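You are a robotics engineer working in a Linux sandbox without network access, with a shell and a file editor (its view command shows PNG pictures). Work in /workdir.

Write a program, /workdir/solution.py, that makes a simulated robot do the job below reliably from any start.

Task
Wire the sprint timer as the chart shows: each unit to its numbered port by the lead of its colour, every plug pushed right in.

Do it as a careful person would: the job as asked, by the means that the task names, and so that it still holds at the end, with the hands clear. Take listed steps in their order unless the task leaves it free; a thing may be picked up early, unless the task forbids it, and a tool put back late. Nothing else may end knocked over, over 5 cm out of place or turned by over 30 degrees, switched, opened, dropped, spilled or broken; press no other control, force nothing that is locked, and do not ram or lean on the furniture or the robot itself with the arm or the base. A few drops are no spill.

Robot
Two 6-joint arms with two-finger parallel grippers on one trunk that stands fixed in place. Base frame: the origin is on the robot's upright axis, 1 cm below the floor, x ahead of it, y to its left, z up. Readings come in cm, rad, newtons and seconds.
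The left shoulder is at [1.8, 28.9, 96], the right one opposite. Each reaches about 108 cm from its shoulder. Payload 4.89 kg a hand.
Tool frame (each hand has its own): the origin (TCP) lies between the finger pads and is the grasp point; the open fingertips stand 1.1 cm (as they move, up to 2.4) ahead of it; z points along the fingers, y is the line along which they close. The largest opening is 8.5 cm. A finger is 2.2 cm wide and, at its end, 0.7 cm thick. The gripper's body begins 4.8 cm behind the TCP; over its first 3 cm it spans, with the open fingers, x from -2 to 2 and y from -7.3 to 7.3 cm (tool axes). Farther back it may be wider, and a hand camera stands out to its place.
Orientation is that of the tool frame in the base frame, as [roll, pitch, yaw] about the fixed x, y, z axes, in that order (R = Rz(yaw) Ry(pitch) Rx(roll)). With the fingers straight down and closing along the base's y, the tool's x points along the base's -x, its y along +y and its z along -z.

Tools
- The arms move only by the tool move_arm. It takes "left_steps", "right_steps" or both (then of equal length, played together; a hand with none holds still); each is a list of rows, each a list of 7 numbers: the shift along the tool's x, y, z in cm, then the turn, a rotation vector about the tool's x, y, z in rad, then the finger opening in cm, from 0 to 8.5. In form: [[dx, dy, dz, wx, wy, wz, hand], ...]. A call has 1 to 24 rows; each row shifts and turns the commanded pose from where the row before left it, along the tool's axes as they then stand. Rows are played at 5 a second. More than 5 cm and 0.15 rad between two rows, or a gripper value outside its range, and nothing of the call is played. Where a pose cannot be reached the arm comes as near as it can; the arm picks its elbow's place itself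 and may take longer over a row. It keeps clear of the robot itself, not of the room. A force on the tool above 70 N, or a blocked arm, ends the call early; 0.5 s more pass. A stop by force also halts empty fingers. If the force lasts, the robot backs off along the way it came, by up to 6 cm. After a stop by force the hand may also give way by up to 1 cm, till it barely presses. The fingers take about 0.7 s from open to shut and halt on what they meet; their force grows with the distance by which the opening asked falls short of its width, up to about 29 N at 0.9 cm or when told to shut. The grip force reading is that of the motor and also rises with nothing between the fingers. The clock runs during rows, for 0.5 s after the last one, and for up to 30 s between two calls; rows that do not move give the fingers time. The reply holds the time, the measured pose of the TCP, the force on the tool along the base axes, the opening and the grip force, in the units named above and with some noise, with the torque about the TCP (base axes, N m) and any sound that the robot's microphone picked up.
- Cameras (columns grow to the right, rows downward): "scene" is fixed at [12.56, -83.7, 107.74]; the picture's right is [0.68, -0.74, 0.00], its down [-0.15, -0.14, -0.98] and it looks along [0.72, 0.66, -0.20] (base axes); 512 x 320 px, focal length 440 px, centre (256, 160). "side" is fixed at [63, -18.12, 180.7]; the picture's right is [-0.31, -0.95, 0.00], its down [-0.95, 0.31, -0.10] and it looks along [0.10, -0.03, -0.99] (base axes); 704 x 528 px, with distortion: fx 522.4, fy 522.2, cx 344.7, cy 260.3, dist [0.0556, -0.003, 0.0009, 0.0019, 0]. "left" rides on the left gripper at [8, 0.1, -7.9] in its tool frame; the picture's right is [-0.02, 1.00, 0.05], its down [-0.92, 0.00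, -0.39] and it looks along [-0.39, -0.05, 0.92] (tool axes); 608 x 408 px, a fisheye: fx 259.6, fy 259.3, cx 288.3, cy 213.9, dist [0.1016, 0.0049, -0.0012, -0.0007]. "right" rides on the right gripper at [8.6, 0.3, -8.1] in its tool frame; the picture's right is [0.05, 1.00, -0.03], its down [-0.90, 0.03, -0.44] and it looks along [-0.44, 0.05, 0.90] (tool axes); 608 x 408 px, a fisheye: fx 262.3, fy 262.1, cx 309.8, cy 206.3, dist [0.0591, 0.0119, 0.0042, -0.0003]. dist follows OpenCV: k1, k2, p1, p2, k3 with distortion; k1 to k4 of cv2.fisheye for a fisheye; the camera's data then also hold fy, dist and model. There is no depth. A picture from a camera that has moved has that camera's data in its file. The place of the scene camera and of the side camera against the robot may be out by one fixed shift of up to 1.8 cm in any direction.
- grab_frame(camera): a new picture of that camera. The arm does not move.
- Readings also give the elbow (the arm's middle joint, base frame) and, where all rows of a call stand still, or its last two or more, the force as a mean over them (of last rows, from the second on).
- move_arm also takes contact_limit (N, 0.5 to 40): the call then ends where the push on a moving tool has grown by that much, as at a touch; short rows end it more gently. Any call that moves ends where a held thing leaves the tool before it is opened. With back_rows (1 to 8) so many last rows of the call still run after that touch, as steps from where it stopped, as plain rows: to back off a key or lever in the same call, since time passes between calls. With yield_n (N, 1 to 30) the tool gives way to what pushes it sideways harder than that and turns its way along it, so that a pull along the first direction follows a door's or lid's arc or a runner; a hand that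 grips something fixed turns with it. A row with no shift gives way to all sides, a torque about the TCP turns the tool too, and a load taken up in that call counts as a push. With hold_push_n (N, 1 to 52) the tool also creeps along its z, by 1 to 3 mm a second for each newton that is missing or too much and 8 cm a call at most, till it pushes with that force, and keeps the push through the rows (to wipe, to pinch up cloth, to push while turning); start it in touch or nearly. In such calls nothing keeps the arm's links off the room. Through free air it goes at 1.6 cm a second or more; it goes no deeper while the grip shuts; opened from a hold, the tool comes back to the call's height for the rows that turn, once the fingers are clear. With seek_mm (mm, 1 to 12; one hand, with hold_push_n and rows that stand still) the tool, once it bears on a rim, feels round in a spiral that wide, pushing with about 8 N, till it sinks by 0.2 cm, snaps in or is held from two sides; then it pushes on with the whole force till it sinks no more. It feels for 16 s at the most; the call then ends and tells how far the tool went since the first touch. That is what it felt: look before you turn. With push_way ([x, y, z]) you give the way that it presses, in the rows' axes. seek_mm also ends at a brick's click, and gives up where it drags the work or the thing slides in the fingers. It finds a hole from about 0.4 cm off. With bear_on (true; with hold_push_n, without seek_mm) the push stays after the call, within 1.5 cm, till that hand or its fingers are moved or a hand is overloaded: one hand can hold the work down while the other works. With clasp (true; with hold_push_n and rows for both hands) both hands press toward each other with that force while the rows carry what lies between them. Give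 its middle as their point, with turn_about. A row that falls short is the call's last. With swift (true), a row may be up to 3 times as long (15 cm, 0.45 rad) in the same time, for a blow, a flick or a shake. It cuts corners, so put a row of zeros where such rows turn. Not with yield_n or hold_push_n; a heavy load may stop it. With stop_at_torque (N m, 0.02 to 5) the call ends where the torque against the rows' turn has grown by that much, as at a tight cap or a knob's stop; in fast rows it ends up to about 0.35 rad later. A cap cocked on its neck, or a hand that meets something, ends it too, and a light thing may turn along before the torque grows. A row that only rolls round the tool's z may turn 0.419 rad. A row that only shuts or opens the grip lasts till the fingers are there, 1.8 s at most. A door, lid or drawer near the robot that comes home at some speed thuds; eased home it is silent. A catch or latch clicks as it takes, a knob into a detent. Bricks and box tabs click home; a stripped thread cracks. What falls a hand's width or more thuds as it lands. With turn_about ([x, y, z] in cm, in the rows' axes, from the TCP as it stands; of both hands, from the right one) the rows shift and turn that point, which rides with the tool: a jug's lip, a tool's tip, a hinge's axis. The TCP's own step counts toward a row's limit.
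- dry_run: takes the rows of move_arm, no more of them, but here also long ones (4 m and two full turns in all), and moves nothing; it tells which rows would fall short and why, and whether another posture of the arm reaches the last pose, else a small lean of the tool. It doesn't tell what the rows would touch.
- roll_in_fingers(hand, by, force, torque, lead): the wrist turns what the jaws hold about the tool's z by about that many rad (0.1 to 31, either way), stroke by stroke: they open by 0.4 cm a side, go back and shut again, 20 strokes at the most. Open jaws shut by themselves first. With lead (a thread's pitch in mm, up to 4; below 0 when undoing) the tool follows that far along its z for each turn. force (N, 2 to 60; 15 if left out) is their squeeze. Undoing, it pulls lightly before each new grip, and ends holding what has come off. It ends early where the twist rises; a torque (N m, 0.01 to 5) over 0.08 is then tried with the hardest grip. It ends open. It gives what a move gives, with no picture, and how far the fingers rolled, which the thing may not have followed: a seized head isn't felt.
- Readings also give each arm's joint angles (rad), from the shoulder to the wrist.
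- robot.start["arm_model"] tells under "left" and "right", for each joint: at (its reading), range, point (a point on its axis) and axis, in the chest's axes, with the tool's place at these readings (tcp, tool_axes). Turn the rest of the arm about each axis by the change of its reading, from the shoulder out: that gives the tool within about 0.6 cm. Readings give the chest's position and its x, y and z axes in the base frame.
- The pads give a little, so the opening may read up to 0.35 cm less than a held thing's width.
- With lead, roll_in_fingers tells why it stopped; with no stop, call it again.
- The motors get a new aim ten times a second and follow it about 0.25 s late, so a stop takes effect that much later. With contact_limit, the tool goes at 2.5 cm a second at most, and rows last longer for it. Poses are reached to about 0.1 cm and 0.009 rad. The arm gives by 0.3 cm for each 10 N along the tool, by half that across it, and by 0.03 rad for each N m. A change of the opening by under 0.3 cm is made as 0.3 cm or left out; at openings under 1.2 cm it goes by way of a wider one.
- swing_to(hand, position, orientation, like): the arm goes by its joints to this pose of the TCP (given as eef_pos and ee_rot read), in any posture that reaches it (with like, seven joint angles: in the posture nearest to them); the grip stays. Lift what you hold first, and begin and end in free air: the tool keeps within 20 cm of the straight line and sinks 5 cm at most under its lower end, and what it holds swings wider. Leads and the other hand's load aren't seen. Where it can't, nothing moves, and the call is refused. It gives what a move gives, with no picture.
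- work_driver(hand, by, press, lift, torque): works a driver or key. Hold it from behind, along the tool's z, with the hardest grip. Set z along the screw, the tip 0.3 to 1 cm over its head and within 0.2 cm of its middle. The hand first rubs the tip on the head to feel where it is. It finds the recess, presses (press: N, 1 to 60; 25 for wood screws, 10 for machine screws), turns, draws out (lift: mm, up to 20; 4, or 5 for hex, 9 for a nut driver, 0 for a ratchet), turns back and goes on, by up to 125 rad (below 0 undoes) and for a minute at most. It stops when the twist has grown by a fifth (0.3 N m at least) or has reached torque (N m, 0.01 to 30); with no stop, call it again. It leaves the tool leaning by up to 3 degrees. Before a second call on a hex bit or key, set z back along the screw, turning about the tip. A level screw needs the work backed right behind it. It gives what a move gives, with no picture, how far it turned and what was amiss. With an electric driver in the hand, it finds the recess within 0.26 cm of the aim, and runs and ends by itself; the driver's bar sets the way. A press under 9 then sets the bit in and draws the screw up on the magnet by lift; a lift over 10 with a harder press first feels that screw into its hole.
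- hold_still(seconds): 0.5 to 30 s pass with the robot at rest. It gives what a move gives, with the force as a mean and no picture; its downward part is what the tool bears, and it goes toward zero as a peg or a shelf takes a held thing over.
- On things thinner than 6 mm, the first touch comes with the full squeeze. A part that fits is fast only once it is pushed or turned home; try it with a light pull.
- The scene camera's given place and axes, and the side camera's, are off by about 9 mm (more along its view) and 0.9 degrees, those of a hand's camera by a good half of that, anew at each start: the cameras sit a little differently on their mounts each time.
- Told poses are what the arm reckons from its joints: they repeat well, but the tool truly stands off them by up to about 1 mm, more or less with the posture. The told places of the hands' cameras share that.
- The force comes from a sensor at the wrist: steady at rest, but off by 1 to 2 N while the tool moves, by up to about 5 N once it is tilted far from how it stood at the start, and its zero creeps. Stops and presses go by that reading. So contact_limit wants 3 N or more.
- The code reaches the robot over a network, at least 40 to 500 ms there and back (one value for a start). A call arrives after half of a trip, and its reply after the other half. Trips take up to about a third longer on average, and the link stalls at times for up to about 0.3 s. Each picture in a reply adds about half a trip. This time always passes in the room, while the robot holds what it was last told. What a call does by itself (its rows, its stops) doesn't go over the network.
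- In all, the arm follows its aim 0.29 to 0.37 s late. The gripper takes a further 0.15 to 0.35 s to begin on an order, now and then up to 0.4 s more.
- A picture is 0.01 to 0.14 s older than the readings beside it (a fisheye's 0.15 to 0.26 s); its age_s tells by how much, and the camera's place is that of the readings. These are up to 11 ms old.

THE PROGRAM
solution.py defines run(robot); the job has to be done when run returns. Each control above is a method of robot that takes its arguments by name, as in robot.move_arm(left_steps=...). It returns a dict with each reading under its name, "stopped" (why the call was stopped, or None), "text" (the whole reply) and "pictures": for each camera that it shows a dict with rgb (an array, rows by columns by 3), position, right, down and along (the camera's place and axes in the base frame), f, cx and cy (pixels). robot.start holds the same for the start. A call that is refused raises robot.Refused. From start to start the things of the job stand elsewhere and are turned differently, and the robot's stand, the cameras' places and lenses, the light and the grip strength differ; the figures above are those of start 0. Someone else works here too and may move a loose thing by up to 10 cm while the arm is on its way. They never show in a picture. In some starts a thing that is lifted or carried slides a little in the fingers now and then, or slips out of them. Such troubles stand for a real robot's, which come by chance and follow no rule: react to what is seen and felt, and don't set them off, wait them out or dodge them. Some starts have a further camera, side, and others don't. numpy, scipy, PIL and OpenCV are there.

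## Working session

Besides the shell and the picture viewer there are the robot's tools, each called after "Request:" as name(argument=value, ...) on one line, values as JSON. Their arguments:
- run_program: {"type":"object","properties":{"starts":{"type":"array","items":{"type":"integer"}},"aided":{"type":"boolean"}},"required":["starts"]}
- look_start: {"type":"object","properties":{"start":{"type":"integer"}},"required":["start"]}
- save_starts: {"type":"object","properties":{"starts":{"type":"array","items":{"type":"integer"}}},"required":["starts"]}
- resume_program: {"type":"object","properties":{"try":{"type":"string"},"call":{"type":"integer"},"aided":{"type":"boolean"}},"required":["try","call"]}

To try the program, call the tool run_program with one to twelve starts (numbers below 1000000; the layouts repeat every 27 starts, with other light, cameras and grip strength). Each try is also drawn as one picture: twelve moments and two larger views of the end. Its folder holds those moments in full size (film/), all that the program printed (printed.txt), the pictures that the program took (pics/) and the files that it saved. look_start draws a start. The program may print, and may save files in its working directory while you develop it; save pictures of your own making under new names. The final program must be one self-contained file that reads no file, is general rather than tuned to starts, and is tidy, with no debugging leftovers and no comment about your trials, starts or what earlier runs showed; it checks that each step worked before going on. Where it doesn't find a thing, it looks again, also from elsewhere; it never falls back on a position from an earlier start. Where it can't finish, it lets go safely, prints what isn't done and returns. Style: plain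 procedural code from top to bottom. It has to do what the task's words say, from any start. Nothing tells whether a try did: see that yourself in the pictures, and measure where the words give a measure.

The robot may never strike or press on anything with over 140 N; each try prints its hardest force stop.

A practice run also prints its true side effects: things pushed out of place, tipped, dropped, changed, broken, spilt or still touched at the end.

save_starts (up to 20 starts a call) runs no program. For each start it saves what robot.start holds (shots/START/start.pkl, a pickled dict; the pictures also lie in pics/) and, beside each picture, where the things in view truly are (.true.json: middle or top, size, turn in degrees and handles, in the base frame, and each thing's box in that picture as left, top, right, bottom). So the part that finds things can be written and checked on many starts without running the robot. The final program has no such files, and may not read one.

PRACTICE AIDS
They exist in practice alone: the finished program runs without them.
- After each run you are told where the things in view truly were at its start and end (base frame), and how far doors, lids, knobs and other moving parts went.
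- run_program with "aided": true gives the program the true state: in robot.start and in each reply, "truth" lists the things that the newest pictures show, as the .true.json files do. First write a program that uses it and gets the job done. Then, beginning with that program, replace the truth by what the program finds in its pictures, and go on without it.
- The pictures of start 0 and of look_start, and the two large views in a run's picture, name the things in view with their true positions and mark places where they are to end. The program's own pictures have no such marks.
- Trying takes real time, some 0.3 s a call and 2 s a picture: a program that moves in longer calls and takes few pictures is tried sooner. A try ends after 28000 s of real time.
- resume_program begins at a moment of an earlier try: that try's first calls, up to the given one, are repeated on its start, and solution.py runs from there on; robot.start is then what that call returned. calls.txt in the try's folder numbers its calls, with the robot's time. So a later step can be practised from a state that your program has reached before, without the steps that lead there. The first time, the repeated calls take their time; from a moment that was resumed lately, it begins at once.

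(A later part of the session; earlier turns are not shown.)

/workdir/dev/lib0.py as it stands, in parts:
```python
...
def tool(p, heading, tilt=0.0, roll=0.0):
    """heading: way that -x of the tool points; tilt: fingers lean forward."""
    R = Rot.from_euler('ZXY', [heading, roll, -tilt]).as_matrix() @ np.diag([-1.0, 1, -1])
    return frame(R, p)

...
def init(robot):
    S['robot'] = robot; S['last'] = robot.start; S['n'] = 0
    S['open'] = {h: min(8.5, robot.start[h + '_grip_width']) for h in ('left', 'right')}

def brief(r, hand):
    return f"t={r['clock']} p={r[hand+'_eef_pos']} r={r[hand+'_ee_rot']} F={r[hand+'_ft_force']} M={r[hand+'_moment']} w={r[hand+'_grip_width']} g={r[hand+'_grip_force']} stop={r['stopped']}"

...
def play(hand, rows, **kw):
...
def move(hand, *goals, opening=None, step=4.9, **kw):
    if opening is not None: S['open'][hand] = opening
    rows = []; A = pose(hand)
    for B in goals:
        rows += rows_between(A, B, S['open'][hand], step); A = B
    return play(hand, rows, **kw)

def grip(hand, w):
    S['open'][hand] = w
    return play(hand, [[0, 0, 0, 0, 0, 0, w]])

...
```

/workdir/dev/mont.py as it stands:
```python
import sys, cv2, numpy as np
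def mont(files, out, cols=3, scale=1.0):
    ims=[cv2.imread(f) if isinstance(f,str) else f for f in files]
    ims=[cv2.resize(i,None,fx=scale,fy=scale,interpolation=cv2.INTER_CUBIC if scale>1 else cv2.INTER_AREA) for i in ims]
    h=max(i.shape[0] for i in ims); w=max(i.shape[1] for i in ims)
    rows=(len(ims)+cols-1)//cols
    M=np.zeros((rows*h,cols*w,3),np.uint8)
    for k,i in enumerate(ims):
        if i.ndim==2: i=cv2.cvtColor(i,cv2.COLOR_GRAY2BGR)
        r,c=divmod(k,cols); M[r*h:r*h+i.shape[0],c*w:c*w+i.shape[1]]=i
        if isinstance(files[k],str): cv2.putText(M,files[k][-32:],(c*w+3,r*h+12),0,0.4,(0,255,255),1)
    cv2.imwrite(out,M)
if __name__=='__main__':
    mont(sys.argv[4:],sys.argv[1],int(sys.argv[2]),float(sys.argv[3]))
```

View /tmp/a.png

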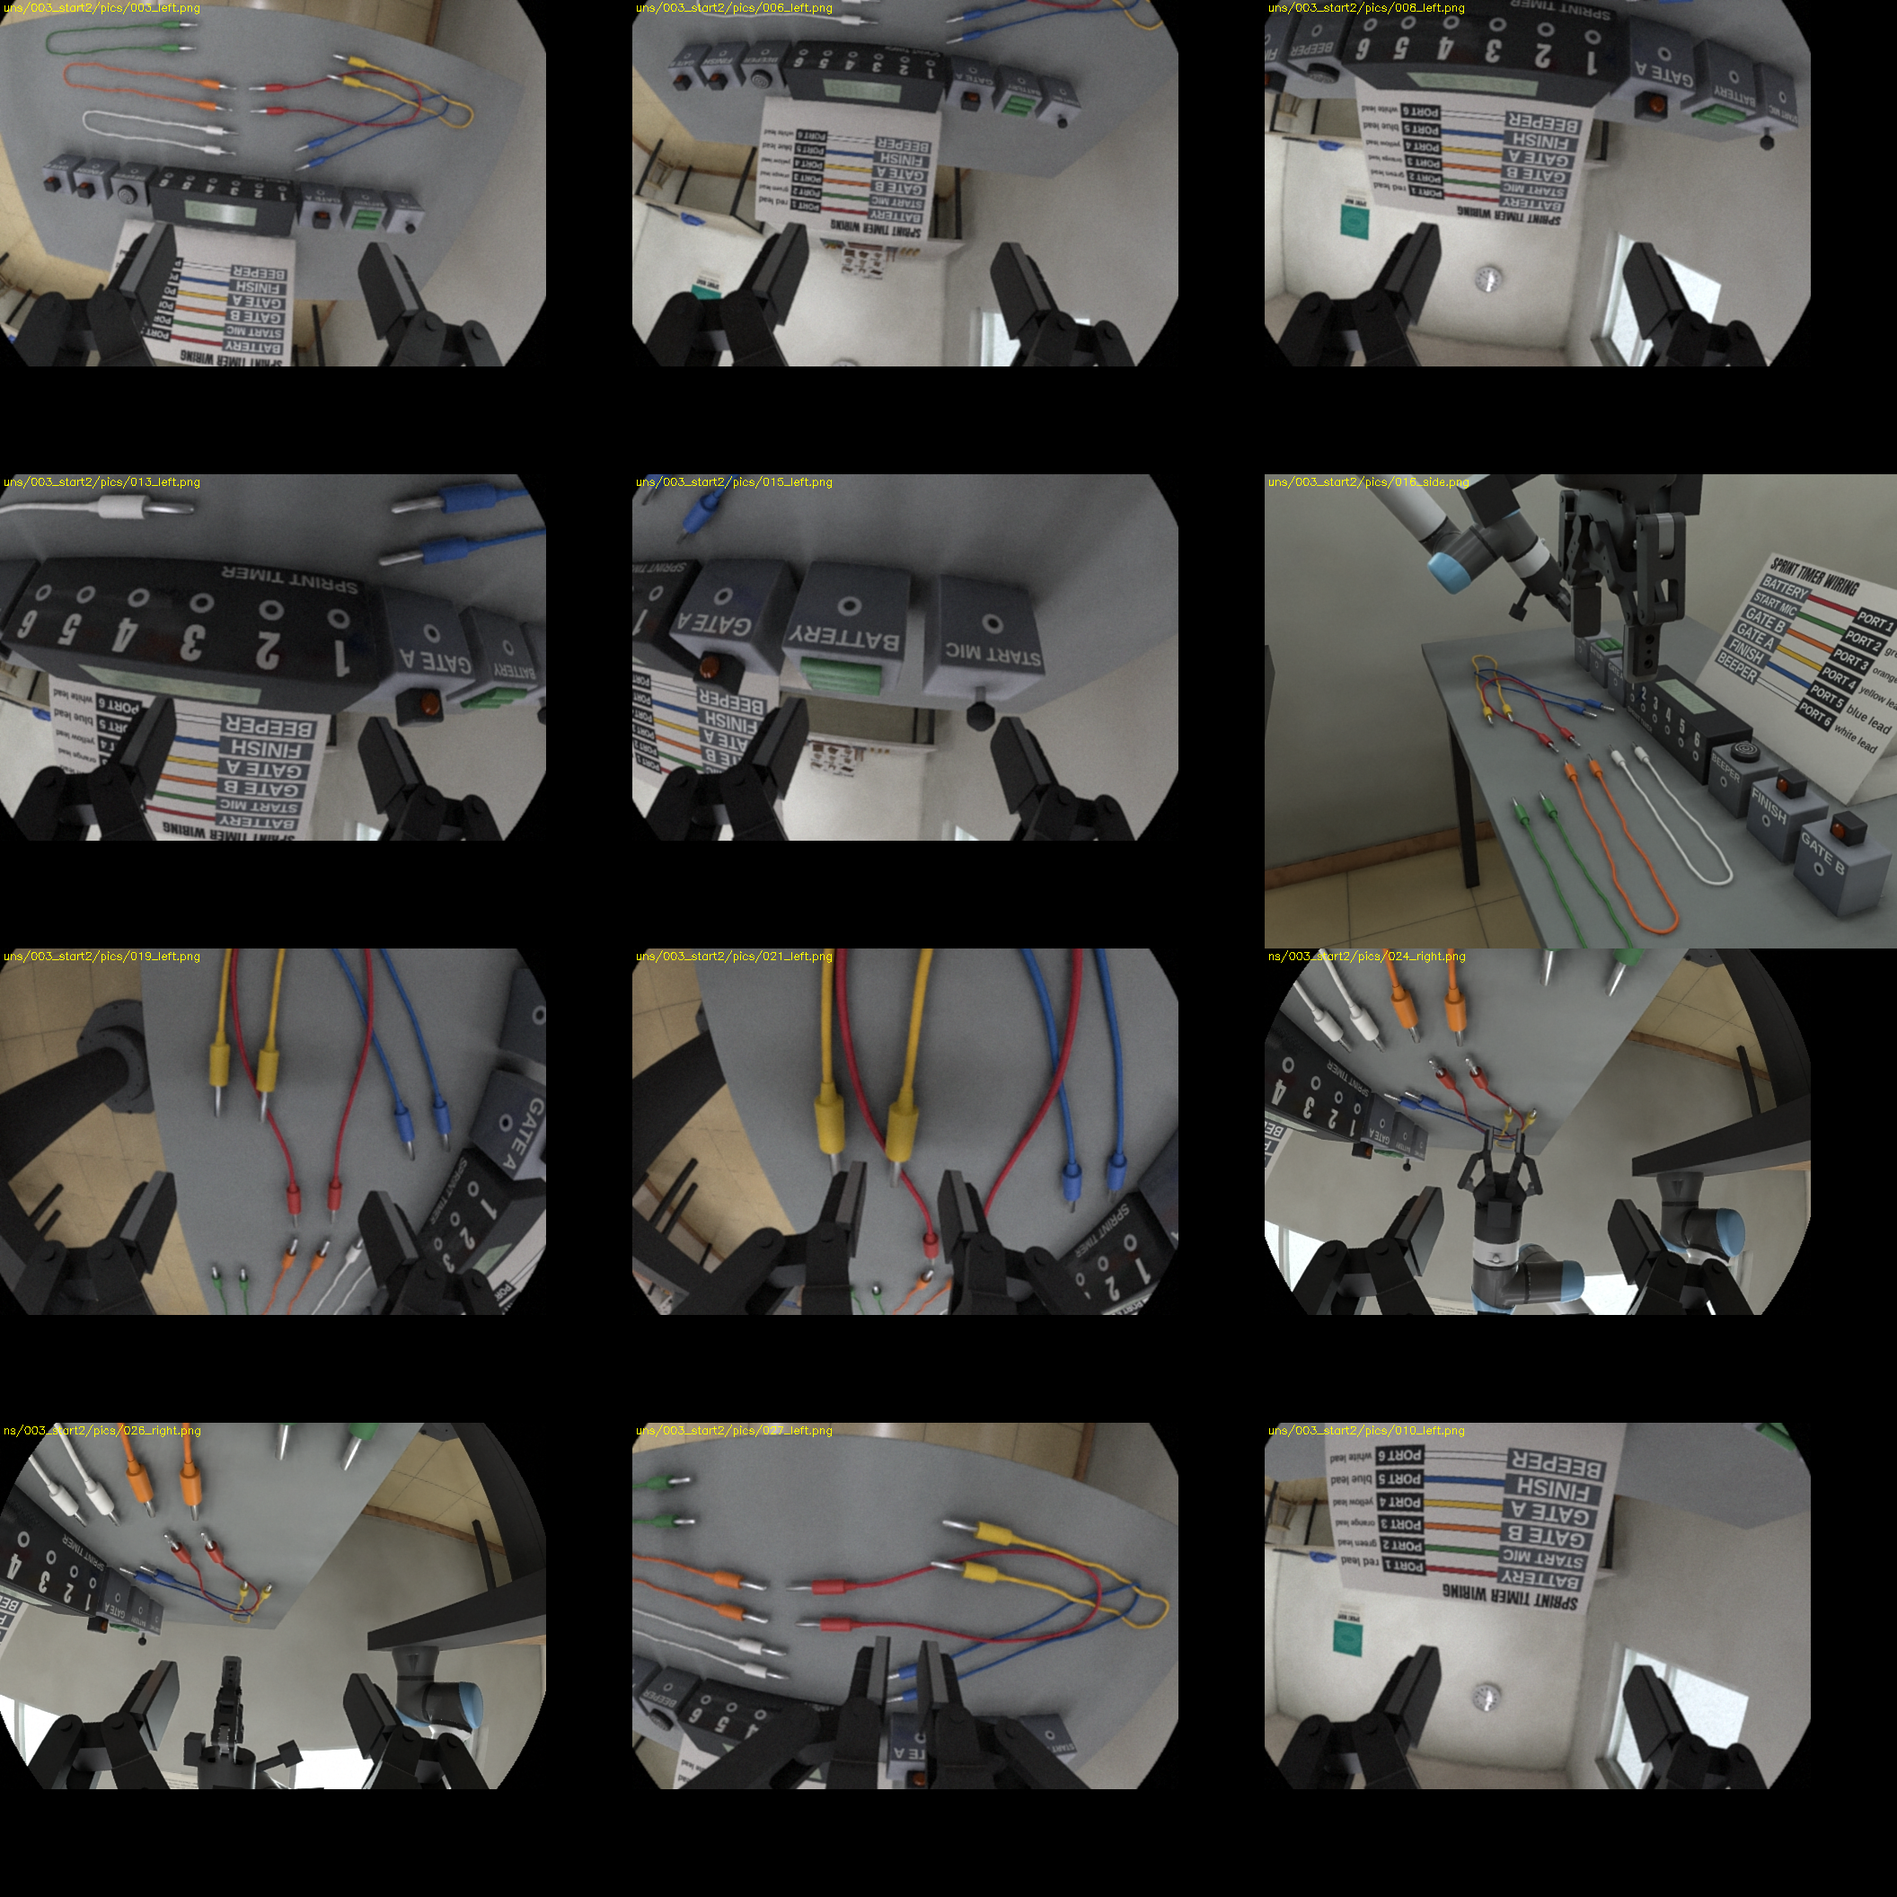

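```bash
cd /workdir; cat > dev/cam.py <<'E'
import numpy as np, cv2, json, pickle
def load(path):
    d=json.load(open(path.replace('.png','.json')))
    d={k:(np.array(v) if isinstance(v,list) else v) for k,v in d.items()}
    d['rgb']=cv2.imread(path)[:,:,::-1].copy(); return d
def project(c,P):
    P=np.asarray(P,float); Q=(P-c['position'])@np.array([c['right'],c['down'],c['along']]).T
    x,y,z=Q[...,0],Q[...,1],Q[...,2]
    if c.get('model')=='fisheye':
        r=np.hypot(x,y)+1e-9; t=np.arctan2(r,z); k=c['dist']; t2=t*t
        s=t*(1+t2*(k[0]+t2*(k[1]+t2*(k[2]+t2*k[3]))))/r
        u,v=x*s,y*s
    else:
        u,v=x/z,y/z
        if 'dist' in c:
            k1,k2,p1,p2,k3=c['dist']; r2=u*u+v*v; s=1+r2*(k1+r2*(k2+r2*k3))
            u,v=u*s+2*p1*u*v+p2*(r2+2*u*u), v*s+p1*(r2+2*v*v)+2*p2*u*v
    return np.stack([c['f']*u+c['cx'],c.get('fy',c['f'])*v+c['cy']],-1)
def ray(c,px):
    px=np.asarray(px,float); u=(px[...,0]-c['cx'])/c['f']; v=(px[...,1]-c['cy'])/c.get('fy',c['f'])
    if c.get('model')=='fisheye':
        rd=np.hypot(u,v)+1e-9; t=rd.copy(); k=c['dist']
        for _ in range(20):
            t2=t*t; t=0.5*t+0.5*rd/(1+t2*(k[0]+t2*(k[1]+t2*(k[2]+t2*k[3]))))
        d=np.stack([u/rd*np.sin(t),v/rd*np.sin(t),np.cos(t)],-1)
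    else:
        d=np.stack([u,v,np.ones_like(u)],-1); d/=np.linalg.norm(d,axis=-1,keepdims=True)
    return d@np.array([c['right'],c['down'],c['along']])
def tri(obs):
    A=np.zeros((3,3)); b=np.zeros(3)
    for c,px in obs:
        d=ray(c,px); M=np.eye(3)-np.outer(d,d); A+=M; b+=M@c['position']
    P=np.linalg.solve(A,b); return P,[np.round(project(c,P)-px,1) for c,px in obs]
def rect(c,o,a,b,na,nb,interp=cv2.INTER_CUBIC):
    j,i=np.meshgrid(np.arange(na),np.arange(nb))
    uv=project(c,np.array(o)+j[...,None]*np.array(a)+i[...,None]*np.array(b)).astype(np.float32)
    return cv2.remap(c['rgb'],uv[...,0],uv[...,1],interp)
E
cd dev; python3 -c "
from cam import *
from mont import mont
R='../runs/003_start2/pics/'
a,b,c,d,e=[load(R+n+'_left.png') for n in ('003','008','013','015','019')]
k=2112/1932
f=lambda x,y,col,row:(x*k-704*col,y*k-528*row)
p1=tri([(b,f(1622,37,2,0)),(c,f(345,629,0,1))]);p6=tri([(b,f(1393,26,2,0)),(c,f(44,604,0,1))]);print(p1,p6)
print(tri([(b,f(1694,54,2,0)),(c,f(439,644,0,1)),(d,f(737,606,1,1))]))
print(tri([(b,f(1766,78,2,0)),(c,f(517,660,0,1)),(d,f(862,611,1,1))]))
print(tri([(b,f(1815,98,2,0)),(d,f(1010,634,1,1))]))
p1,p6=p1[0],p6[0]; u=(p6-p1); u[2]=0; u/=np.linalg.norm(u)
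ims=[rect(x,p1-u*33+[0,0,9],u*0.05,[0,0,-0.05],1700,320)[:,:,::-1] for x in (a,b,c,d)]
g=load(R+'027_left.png')
ims.append(np.hstack([rect(x,[68,22,74.5],[0,-0.03,0],[-0.03,0,0],850,560)[:,:,::-1] for x in (e,g)]))
cv2.imwrite('/tmp/a.png',np.vstack(ims))
"
```

```text
(array([79.10561468,  8.22694159, 77.25906971]), [array([0.6, 1. ]), array([-0.8, -1.3])]) (array([ 78.13568717, -14.60218871,  77.77588163]), [array([0.1, 0.8]), array([-0., -1.])])
(array([78.27589134, 15.37186712, 77.95395122]), [array([0. , 1.1]), array([-0.1, -1.4]), array([0., 0.])])
(array([78.17544036, 24.73988226, 78.09452023]), [array([-0.6,  0. ]), array([ 1.2, -3. ]), array([-0.1,  4. ])])
(array([78.50122399, 34.41541592, 78.00379952]), [array([-0.3,  0.6]), array([ 0.3, -1.2])])
```

View /tmp/a.png

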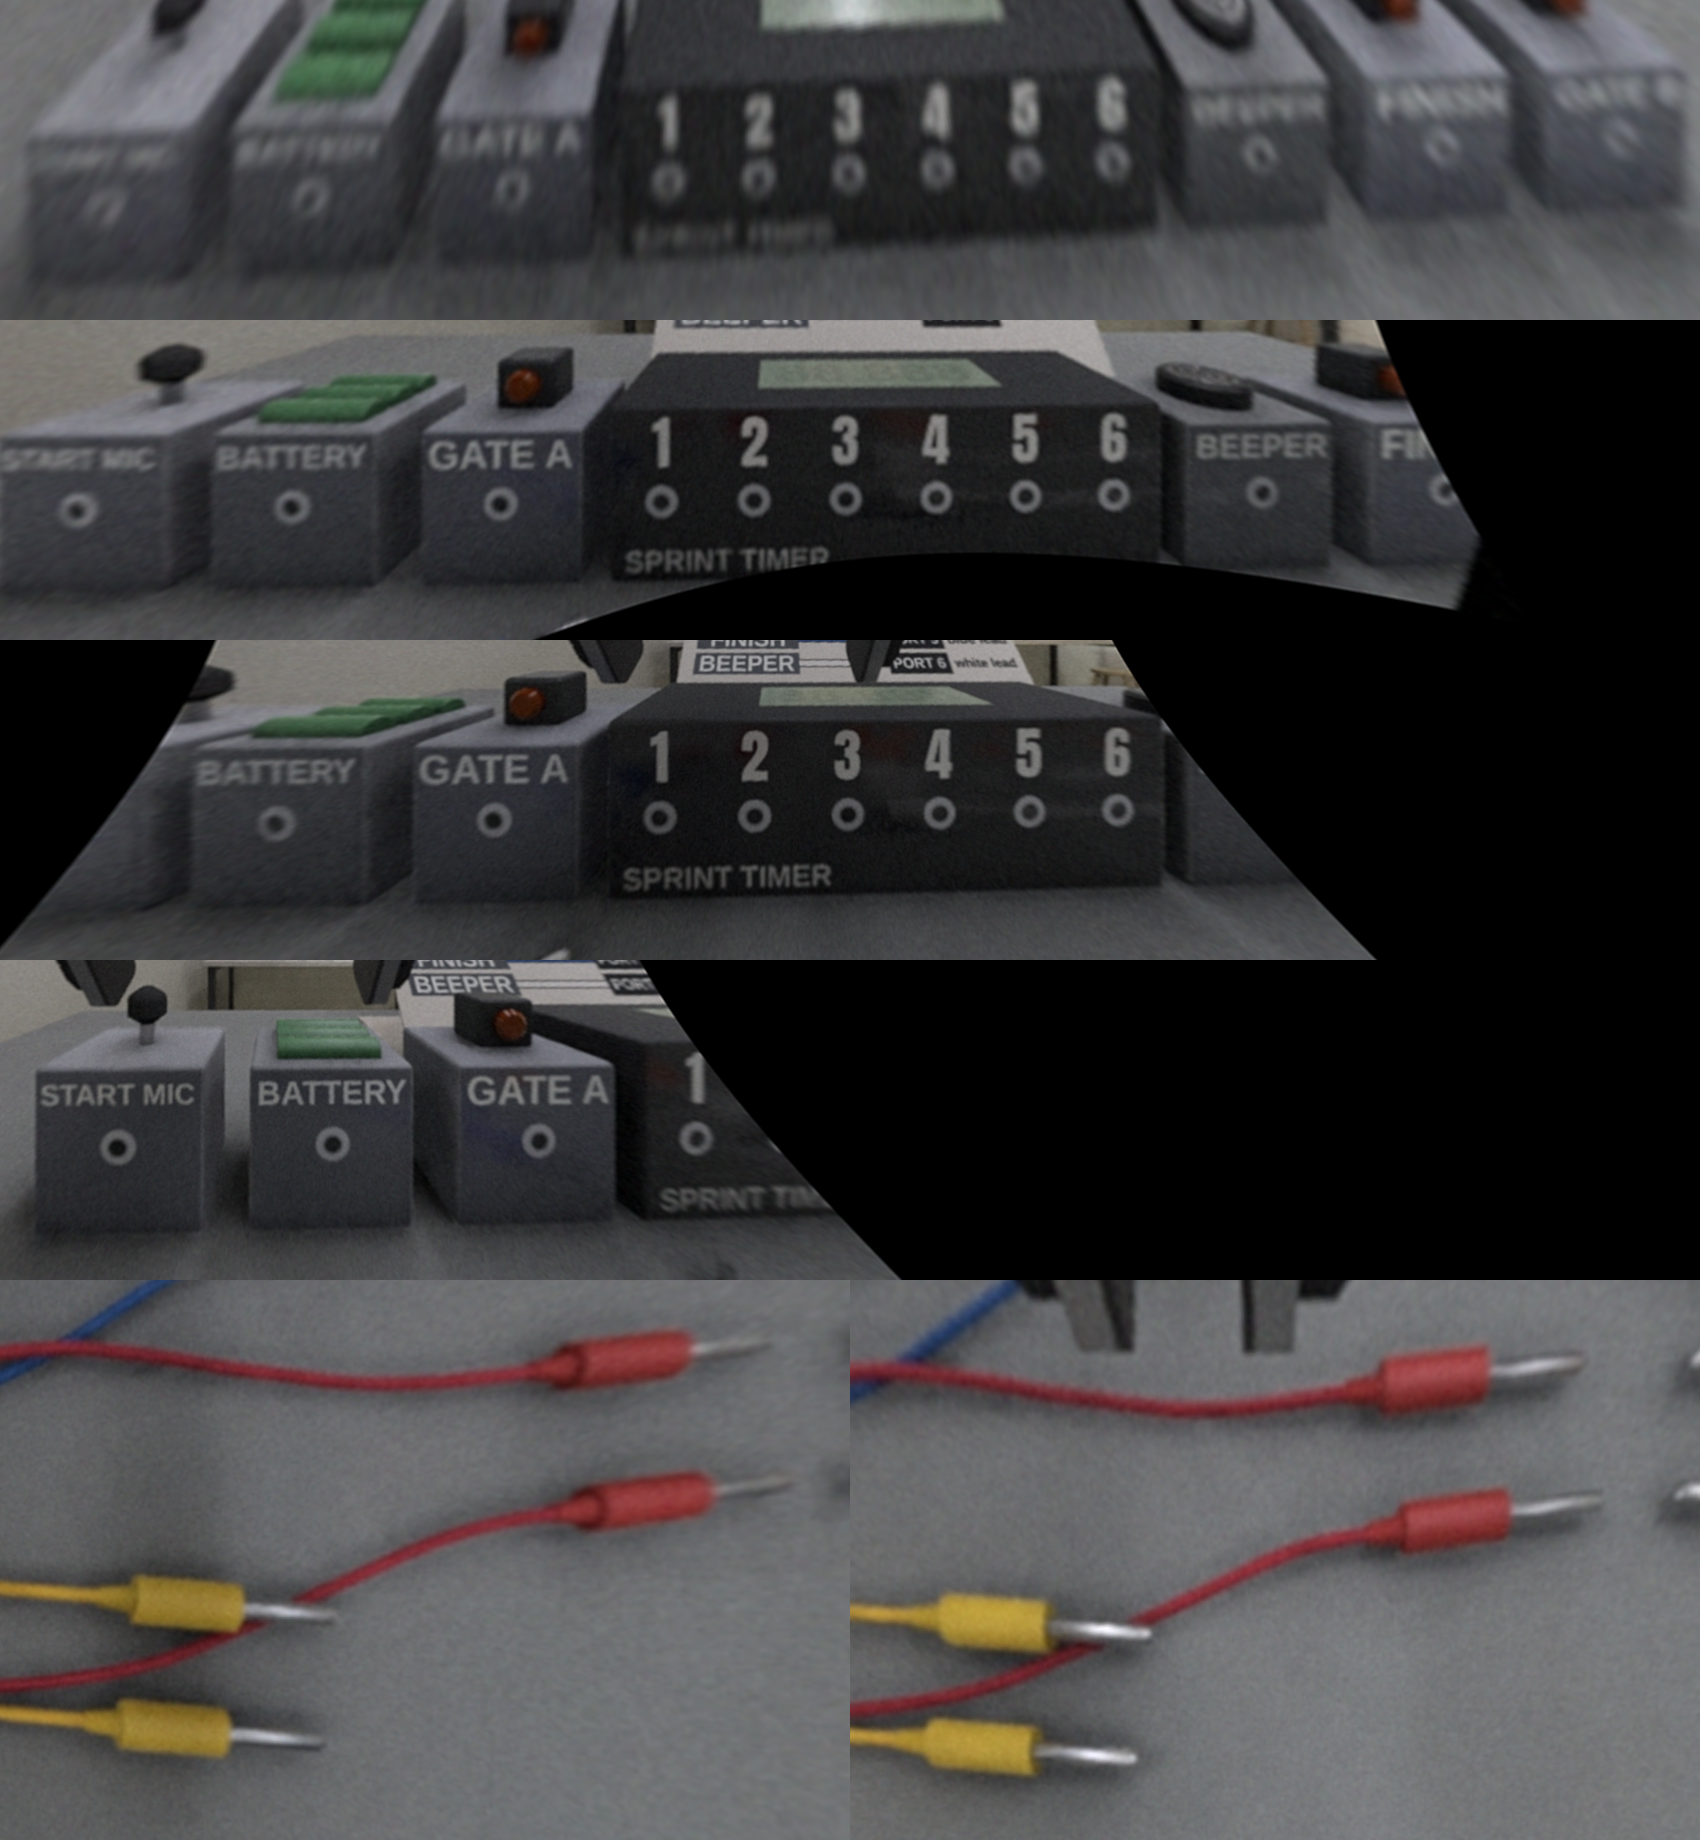

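```bash
cd /workdir; python3 -c "
import pickle,os,numpy as np
from scipy.spatial.transform import Rotation as Rot
A=[]
for s in sorted(map(int,os.listdir('shots'))):
    st=pickle.load(open(f'shots/{s}/start.pkl','rb'))
    for h in ('left','right'):
        R=Rot.from_euler('xyz',st[h+'_ee_rot']).as_matrix(); c=st['pictures'][h]
        A.append([*(R.T@(c['position']-st[h+'_eef_pos'])),*(R.T@c['along']),(R.T@c['right'])[0],c['f'],c['cx'],c['cy']])
A=np.array(A); np.set_printoptions(precision=2,suppress=True)
print(A.mean(0),A.std(0),A.min(0),A.max(0),sep='\n')
"
python3 dev/mont.py /tmp/a.png 4 0.8 shots/{1,4,5,9,16,18,20,22,23,25}/pics/000_{left,right}.png
```

```text
[  7.92   0.04  -7.71  -0.43  -0.     0.9    0.01 269.15 302.62 205.03]
[ 0.27  0.37  0.19  0.04  0.04  0.02  0.05 11.53  8.31  6.78]
[  7.28  -0.66  -8.07  -0.5   -0.06   0.86  -0.1  245.5  285.8  191.8 ]
[  8.51   0.66  -7.35  -0.35   0.07   0.93   0.11 295.3  322.2  216.2 ]
```

View /tmp/a.png

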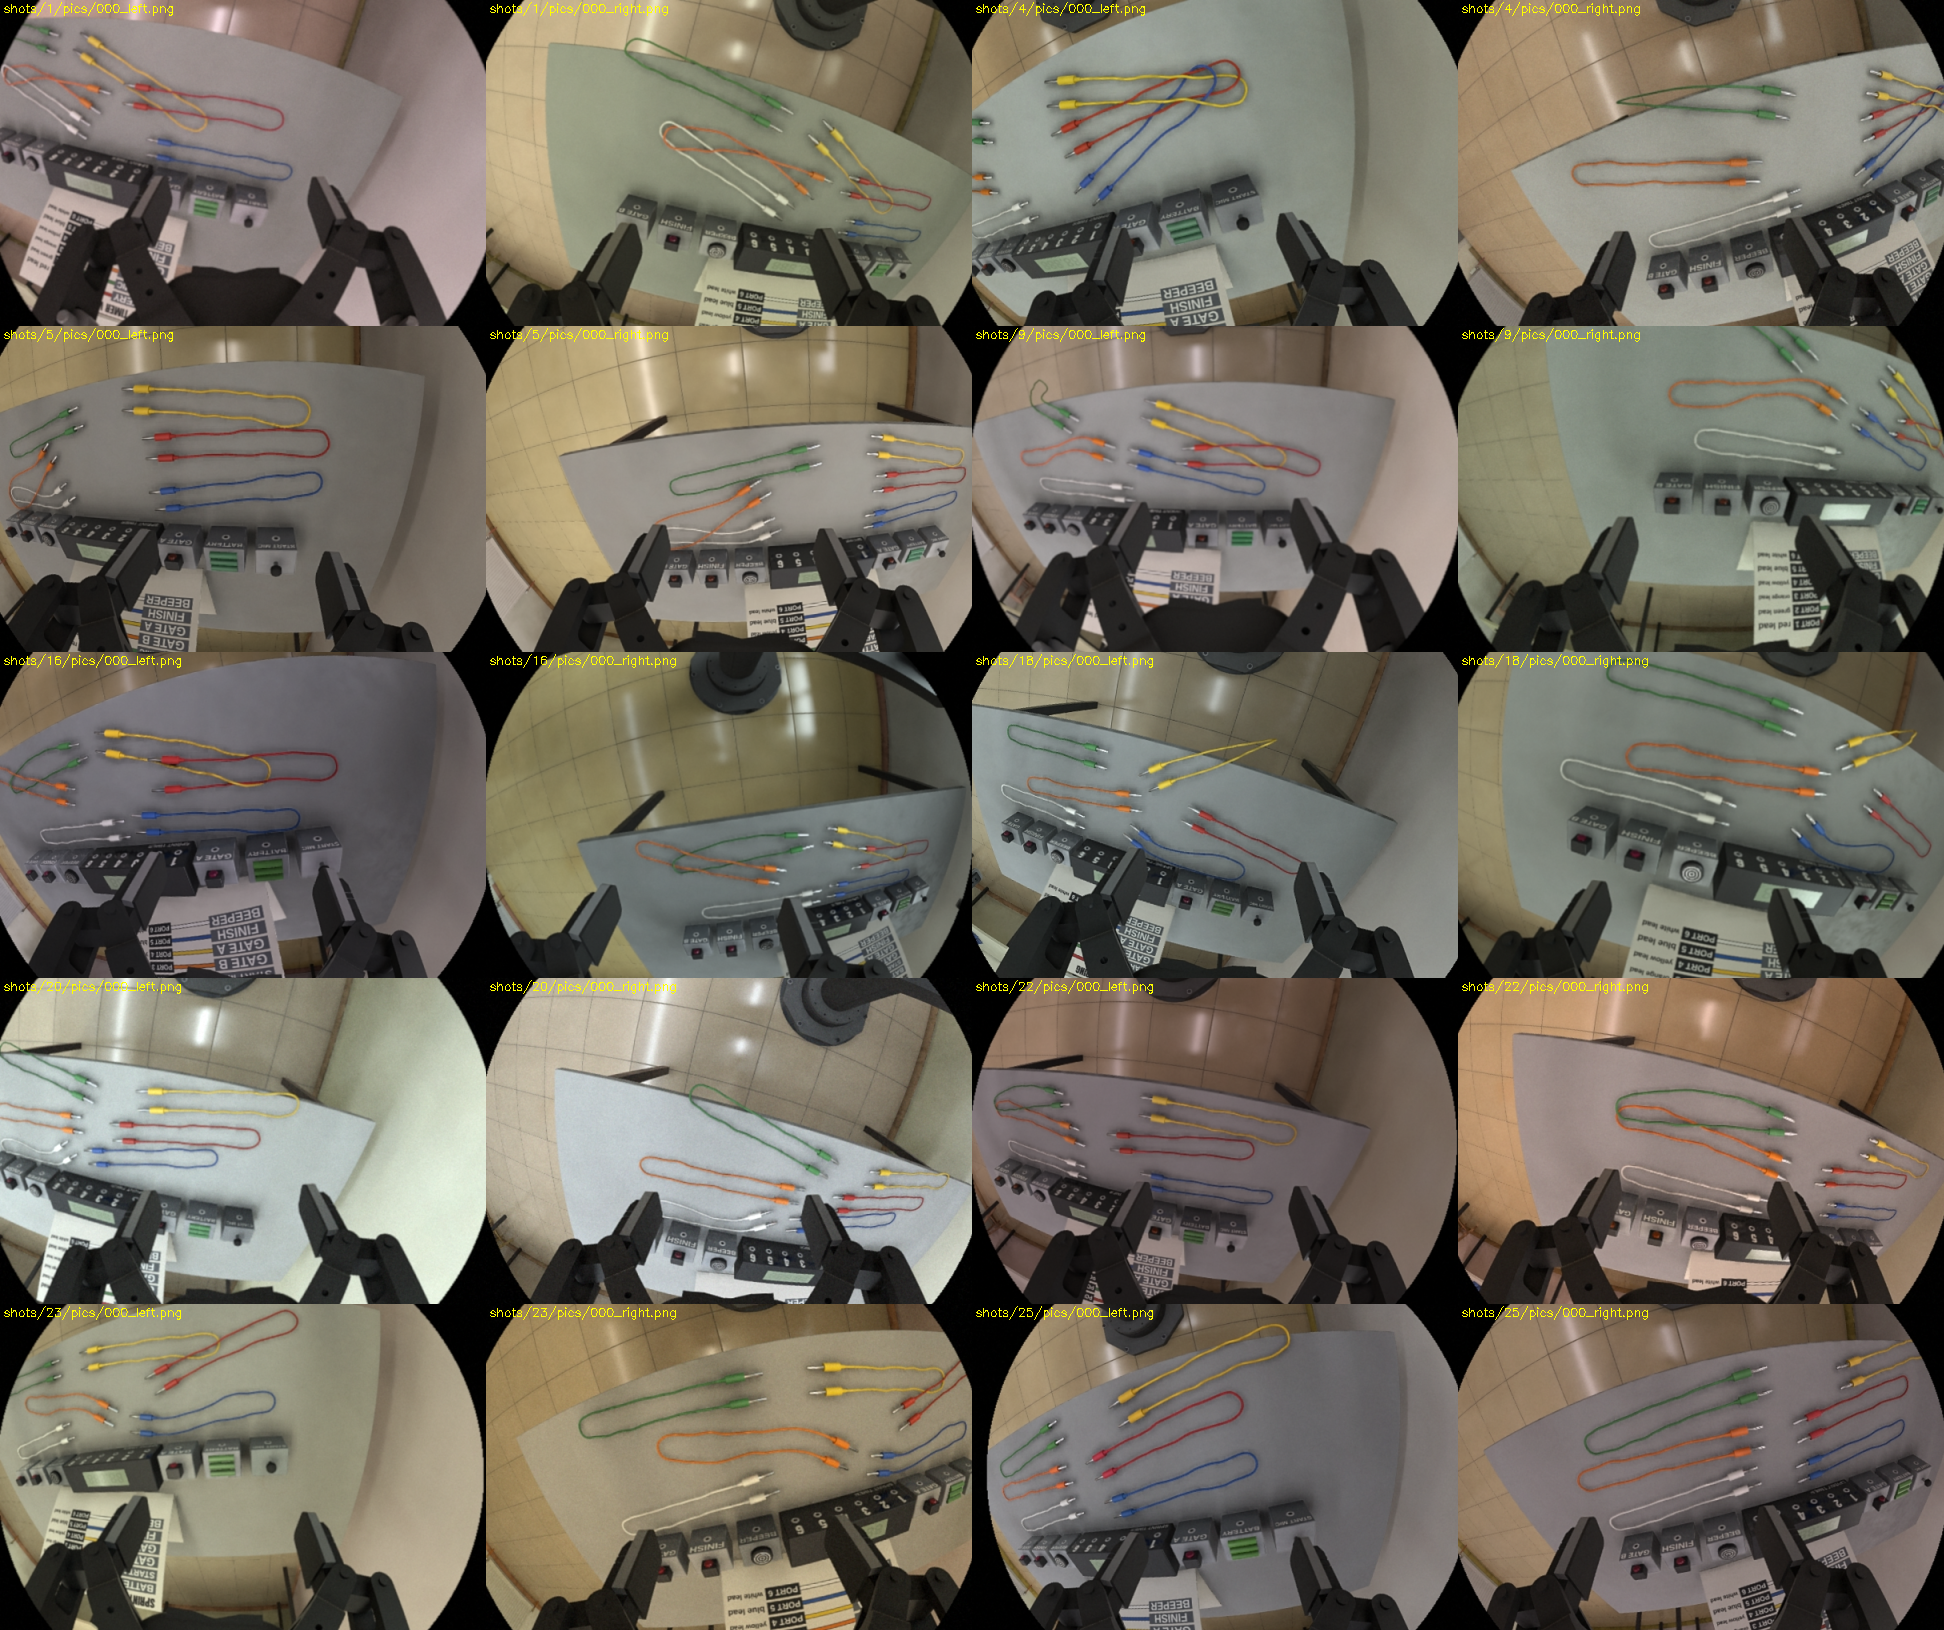

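```bash
cd /workdir; mkdir -p src; cat > src/10_camera.py <<'E'


# ---------------------------------------------------------------- geometry and cameras

def frame(rotation, position):
    pose = np.eye(4)
    pose[:3, :3] = rotation
    pose[:3, 3] = position
    return pose


def shifted(pose, shift):
    return frame(pose[:3, :3], pose[:3, 3] + shift)


def apply(pose, points):
    return np.asarray(points, float) @ pose[:3, :3].T + pose[:3, 3]


def unit(vector):
    return np.asarray(vector, float) / (np.linalg.norm(vector, axis=-1, keepdims=True) + 1e-12)


def wrap(angle):
    return (angle + np.pi) % (2 * np.pi) - np.pi


def flat(angle):
    return np.array([np.cos(angle), np.sin(angle), 0.0])


def project(view, points):
    """Pixels of points in a hand camera's fisheye picture."""
    x, y, z = np.moveaxis((points - view["pose"][:3, 3]) @ view["pose"][:3, :3], -1, 0)
    radius = np.hypot(x, y) + 1e-9
    angle = np.arctan2(radius, z)
    scale = angle * np.polyval([*view["dist"][3::-1], 1.0], angle * angle) / radius
    return np.stack([view["f"] * x * scale + view["cx"], view["fy"] * y * scale + view["cy"]], -1)


def rays(view, pixels):
    pixels = np.asarray(pixels, float)
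    x = (pixels[..., 0] - view["cx"]) / view["f"]
    y = (pixels[..., 1] - view["cy"]) / view["fy"]
    radius = np.hypot(x, y) + 1e-9
    angles = np.linspace(0, 1.5, 600)
    angle = np.interp(radius, angles * np.polyval([*view["dist"][3::-1], 1.0], angles ** 2), angles)
    local = np.stack([x / radius * np.sin(angle), y / radius * np.sin(angle), np.cos(angle)], -1)
    return local @ view["pose"][:3, :3].T


def on_plane(view, pixels, point, normal):
    ways = rays(view, pixels)
    eye = view["pose"][:3, 3]
    return eye + ways * (np.dot(point - eye, normal) / (ways @ normal))[..., None]


def grid(corner, column_step, row_step, columns, rows):
    across, down = np.meshgrid(np.arange(columns), np.arange(rows))
    return corner + across[..., None] * np.asarray(column_step) + down[..., None] * np.asarray(row_step)


def sample(view, layer, points):
    """The values that a layer of the picture has at a two-dimensional array of points."""
    pixels = project(view, points).astype(np.float32)
    return cv2.remap(view[layer], pixels[..., 0], pixels[..., 1], cv2.INTER_LINEAR)


def make_view(picture, hand):
    axes = np.array([picture["right"], picture["down"], picture["along"]], float).T
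    told = frame(Rotation.from_matrix(axes).as_matrix(), picture["position"])
    rgb = np.ascontiguousarray(picture["rgb"])
    view = {key: picture[key] for key in ("f", "fy", "cx", "cy", "dist")}
    view.update(hand=hand, told=told, pose=told, rgb=rgb, grey=rgb.mean(2, dtype=np.float32))
    return view


def peaks(score, least, size):
    """Local maxima of a score map as (column, row, score), best first, to a part of a cell."""
    top = (score >= cv2.dilate(score, np.ones((size, size), np.uint8))) & (score > least)
    top[[0, -1], :] = top[:, [0, -1]] = False
    found = []
    for row, column in zip(*np.nonzero(top)):
        offsets = [0.5 * (a - c) / min(a - 2 * b + c, -1e-9)
                   for a, b, c in (score[row, column - 1:column + 2], score[row - 1:row + 2, column])]
        found.append((column + offsets[0], row + offsets[1], score[row, column]))
    return sorted(found, key=lambda peak: -peak[2])
E
cat > src/00_head.py <<'E'
"""Wire the sprint timer as its chart shows."""
import itertools
import time

import cv2
import numpy as np
from scipy import ndimage
from scipy.optimize import least_squares, linear_sum_assignment, minimize
from scipy.spatial.transform import Rotation

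HANDS = ("left", "right")
X, Y, Z = np.eye(3)
DEG = np.pi / 180
E
cat > dev/t_rough.py <<'E'
import glob,pickle,os,json
for f in ['00_head','10_camera']: exec(open(f'/workdir/src/{f}.py').read())
def coloured_pixels(view):
    rgb = cv2.GaussianBlur(view["rgb"], (0, 0), 0.7)
    ratio = np.log((rgb + 12.0) / (cv2.medianBlur(rgb, 31) + 12.0))
    red = ratio[..., 0] - ratio[..., 1:].mean(2)
    green = 0.866 * (ratio[..., 1] - ratio[..., 2])
    rows, columns = np.nonzero((np.hypot(red, green) > 0.4)&(np.ptp(rgb,axis=2)>20))
    return np.stack([columns, rows], 1), np.degrees(np.arctan2(green, red))[rows, columns]
def find_leads(views):
    seen=[coloured_pixels(v) for v in views]
    top=min(v['pose'][2,3] for v in views)
    xs,ys=np.arange(20,121,1.0),np.arange(-90,91,1.0)
    best=(0,None); sc=[]
    for z in np.arange(top-60,top-20,0.5):
        maps=[]
        for v,(px,hue) in zip(views,seen):
            P=on_plane(v,px,z*Z,Z)
            H=np.histogramdd(np.c_[P[:,:2],hue],(xs,ys,[-180,-60,12,35,80,180]))[0]>0
            maps.append(ndimage.gaussian_filter(H.astype(float),(0.8,0.8,0)))
        both=(maps[0]*maps[1]).sum(2)
        s=both.sum()/np.sqrt((maps[0]**2).sum()*(maps[1]**2).sum()+1e-9); sc.append(s)
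        if s>best[0]:
            i,j=np.nonzero(both>0.05)
            mid=[np.percentile(a,[5,95]).mean() for a in (xs[i],ys[j])]
            best=(s,np.array([*mid,z]))
    return best
for s in sorted(map(int,os.listdir('/workdir/shots'))):
    st=pickle.load(open(f'/workdir/shots/{s}/start.pkl','rb'))
    T={}
    for f in glob.glob(f'/workdir/shots/{s}/pics/*.true.json'):
        for t in json.load(open(f))['things']:
            if 'lead' in t['name']: T[t['name']]=t['centre']
    t=time.time(); sc,p=find_leads([make_view(st['pictures'][h],h) for h in HANDS])
    print(s,round(sc,2),p.round(1),(p-np.mean(list(T.values()),0)).round(1),round(time.time()-t,1))
E
python3 dev/t_rough.py
```

```text
0 0.3 [ 74.3 -17.5  75.3] [-1.1  2.2  0.1] 0.3
1 0.54 [ 56.9 -21.1  73. ] [-0.2  2.6 -0.8] 0.3
2 0.64 [62.   4.5 74.6] [0.9 4.5 0.4] 0.4
3 0.55 [67.   1.  74.8] [0.1 5.  0.7] 0.3
4 0.51 [57.  24.  74.9] [-2.   6.8  0.6] 0.3
5 0.62 [65.5  7.6 73.9] [-4.8  1.6  0.4] 0.3
6 0.47 [59.  23.4 75. ] [-3.3 -2.5  0.9] 0.3
7 0.56 [ 66.9 -13.   74.4] [ 3.  -0.6 -0.3] 0.3
8 0.38 [ 64.  -18.5  73. ] [-0.3 -3.9 -0.4] 0.3
9 0.51 [57.5  5.5 75.4] [-3.3 11.1  1.7] 0.3
10 0.45 [56.5 24.5 74.7] [-4.6  1.7 -0.1] 0.3
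11 0.59 [68.  13.5 74. ] [-3.1 13.3 -0.2] 0.3
12 0.77 [63.2  6.5 72.7] [-1.1  2.5 -1.5] 0.3
13 0.59 [69.  -6.5 73. ] [-0.2 -5.3 -0.8] 0.3
14 0.67 [69.   1.  74.6] [-1.1  2.5  0.1] 0.3
15 0.52 [ 72.5 -11.5  75.8] [-1.7 -3.5  0.6] 0.3
16 0.53 [64.5 18.  74. ] [-3.4 -5.8  0.5] 0.3Traceback (most recent call last):
  File "/workdir/dev/t_rough.py", line 34, in <module>
    t=time.time(); sc,p=find_leads([make_view(st['pictures'][h],h) for h in HANDS])
                        ~~~~~~~~~~^^^^^^^^^^^^^^^^^^^^^^^^^^^^^^^^^^^^^^^^^^^^^^^^^
  File "/workdir/dev/t_rough.py", line 25, in find_leads
    mid=[np.percentile(a,[5,95]).mean() for a in (xs[i],ys[j])]
         ~~~~~~~~~~~~~^^^^^^^^^^
    return _quantile_unchecked(
        a, q, axis, out, overwrite_input, method, keepdims, weights)
    return _ureduce(a,
                    func=_quantile_ureduce_func,
    ...<5 lines>...
                    overwrite_input=overwrite_input,
                    method=method)
    r = func(a, **kwargs)
    result = _quantile(arr,
                       quantiles=q,
    ...<2 lines>...
                       out=out,
                       weights=wgt)
    slices_having_nans = np.isnan(arr[-1, ...])
                                  ~~~^^^^^^^^^
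IndexError: index -1 is out of bounds for axis 0 with size 0
```

```bash
cd /workdir; cat > dev/e2.py <<'E'
def run(robot):
    init(robot)
    d = np.radians
    move('right', tool([50, -45, 110], 0))
    move('left', tool([52, 3, 82], 0), opening=3.0)
    for i in range(3):
        r = robot.hold_still(seconds=0.5); print('hold', brief(r, 'left'))
    for i in range(4): play('left', [[0,0,0,0,0,0,3.0]])
    print('small steps 0.03 in x')
    for i in range(5): play('left', [[0.03,0,0,0,0,0,3.0]])
    print('1 cm to and fro')
    for i in range(6):
        play('left', [[(-1)**i,0,0,0,0,0,3.0]])
        r = robot.hold_still(seconds=0.5); print('hold', brief(r, 'left'))
    print('touch')
    grip('left', 0)
    move('left', tool([52, 3, 78], 0))
    r=play('left', [[0,0,0.15,0,0,0,0]]*24, contact_limit=4); print(r['text'])
    r = robot.hold_still(seconds=0.5); print('hold', brief(r, 'left'))
    play('left', [[0,0,-1,0,0,0,0]])
    for w in (1.5, 3.0, 5.0):
        grip('left', w)
        play('left', [[0,0,0.1,0,0,0,w]]*24, contact_limit=4)
        r = robot.hold_still(seconds=0.5); print('hold', brief(r, 'left'))
        play('left', [[0,0,-1,0,0,0,w]])
    r=robot.dry_run(left_steps=[[-30,0,-10,0,0,0,3],[-10,0,0,0,0,0,3],[-10,0,0,0,0,0,3]]); print(r)
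E
cat dev/lib0.py dev/e2.py | sed 's/ extra(r), list(r.get(.pictures., {})), / [x for x in extra(r) if "allow" not in x], /' > solution.py
```

```text
(no output)
```

Request:
run_program(starts=[2])

```text
start 2: the program ran to its end; ended at 62 s after 44 calls; force stops 0; side effects: none; picture: runs/004_start2/film.png
truly, at the start (base frame, cm): green lead middle [53.0, -31.4, 74.1]; green plug middle [51.0, -14.0, 74.5], turned 0.0 degrees; green plug middle [55.0, -14.0, 74.5], turned 0.0 degrees; red lead middle [60.5, 19.6, 74.3]; red plug middle [60.9, 2.5, 74.5], turned -172.0 degrees; red plug middle [64.9, 3.1, 74.5], turned -173.0 degrees; yellow lead middle [57.9, 33.0, 74.3]; yellow plug middle [54.0, 16.0, 74.5], turned 175.0 degrees; yellow plug middle [57.6, 15.7, 74.5], turned 175.0 degrees; white lead middle [70.5, -22.9, 74.1]; white plug middle [69.7, -5.5, 74.5], turned -4.0 degrees; white plug middle [73.7, -5.8, 74.5], turned -4.0 degrees; blue lead middle [63.6, 26.9, 74.2]; blue plug middle [70.5, 11.6, 74.5], turned -150.0 degrees; blue plug middle [74.4, 12.5, 74.5], turned -148.0 degrees; orange lead middle [61.0, -25.4, 74.1]
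truly, at the end (base frame, cm): green lead middle [53.0, -31.4, 74.1]; green plug middle [51.0, -14.0, 74.5], turned 0.0 degrees; green plug middle [55.0, -14.0, 74.5], turned 0.0 degrees; red lead middle [60.5, 19.6, 74.3]; red plug middle [60.9, 2.5, 74.5], turned -172.0 degrees; red plug middle [64.9, 3.1, 74.5], turned -173.0 degrees; yellow lead middle [57.9, 33.0, 74.3]; yellow plug middle [54.0, 16.0, 74.5], turned 175.0 degrees; yellow plug middle [57.6, 15.7, 74.5], turned 175.0 degrees; white lead middle [70.5, -22.9, 74.1]; white plug middle [69.7, -5.5, 74.5], turned -4.0 degrees; white plug middle [73.7, -5.8, 74.5], turned -4.0 degrees; blue lead middle [63.6, 26.9, 74.2]; blue plug middle [70.5, 11.6, 74.5], turned -150.0 degrees; blue plug middle [74.4, 12.5, 74.5], turned -148.0 degrees; orange lead middle [61.0, -25.4, 74.1]
nd): the force on the tool changed by as much as was asked; the commanded pose now lies on the row's line, as far along as the tool got"] 2.5s
hold t=46.0 p=[51.99, 2.96, 76.22] r=[3.14, -0.002, -3.141] F=[0.1, 0.3, 0.2] M=[-0.04, 0.02, 0.01] w=1.48 g=0.1 stop=None
left 1 {} t=47.1 p=[52.0, 2.97, 77.23] r=[3.14, 0.0, -3.141] F=[0.1, -0.1, -0.8] M=[0.01, 0.01, 0.01] w=1.48 g=0.0 stop=None [] 0.9s
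left 1 {} t=48.6 p=[52.01, 2.97, 77.24] r=[3.14, 0.0, -3.141] F=[0.3, -0.1, -1.0] M=[0.01, 0.04, 0.01] w=3.0 g=0.0 stop=None [] 1.1s
left 24 {'contact_limit': 4} t=51.9 p=[52.0, 2.96, 76.16] r=[3.14, -0.002, -3.141] F=[-0.2, 0.0, 0.4] M=[0.02, -0.04, 0.01] w=3.0 g=0.0 stop=stopped in row 13 (left hand): the force on the tool changed by as much as was asked; the commanded pose now lies on the row's line, as far along as the tool got ["stopped in row 13 (left hand): the force on the tool changed by as much as was asked; the commanded pose now lies on the row's line, as far along as the tool got"] 2.4s
hold t=53.1 p=[52.0, 2.95, 76.16] r=[3.14, -0.002, -3.141] F=[-0.5, -0.1, 0.2] M=[0.01, -0.05, 0.01] w=3.0 g=0.2 stop=None
left 1 {} t=54.2 p=[51.99, 2.98, 77.18] r=[3.14, 0.0, -3.141] F=[-0.1, 0.1, -0.4] M=[0.0, -0.01, -0.01] w=3.0 g=0.0 stop=None [] 0.9s
left 1 {} t=55.9 p=[52.0, 2.99, 77.16] r=[3.14, 0.0, -3.141] F=[-0.2, 0.2, -0.3] M=[-0.03, -0.02, 0.0] w=5.0 g=0.0 stop=None [] 1.2s
left 24 {'contact_limit': 4} t=59.7 p=[52.06, 3.0, 75.91] r=[3.14, 0.0, -3.141] F=[0.4, 0.2, 0.0] M=[-0.03, 0.06, 0.01] w=5.0 g=0.1 stop=stopped in row 15 (left hand): the force on the tool changed by as much as was asked; the commanded pose now lies on the row's line, as far along as the tool got ["stopped in row 15 (left hand): the force on the tool changed by as much as was asked; the commanded pose now lies on the row's line, as far along as the tool got"] 2.7s
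hold t=60.9 p=[52.05, 2.99, 75.91] r=[3.14, 0.0, -3.141] F=[0.0, 0.0, 0.0] M=[-0.02, 0.0, 0.01] w=5.0 g=0.0 stop=None
left 1 {} t=62.0 p=[52.04, 2.96, 76.88] r=[3.14, 0.0, -3.141] F=[0.1, 0.2, -0.8] M=[-0.02, 0.01, 0.0] w=5.0 g=0.0 stop=None [] 0.8s
{'stopped': None, 'text': 'left hand would fall short: row 2, 3 (row 2: joint 3 at its end (1 is at the shoulder); short by 3.2 cm and 0.0 rad; no clear posture reaches the last pose from here)', 'left hand would fall short': 'row 2, 3 (row 2: joint 3 at its end (1 is at the shoulder); short by 3.2 cm and 0.0 rad; no clear posture reaches the last pose from here)', 'pictures': {}}
```

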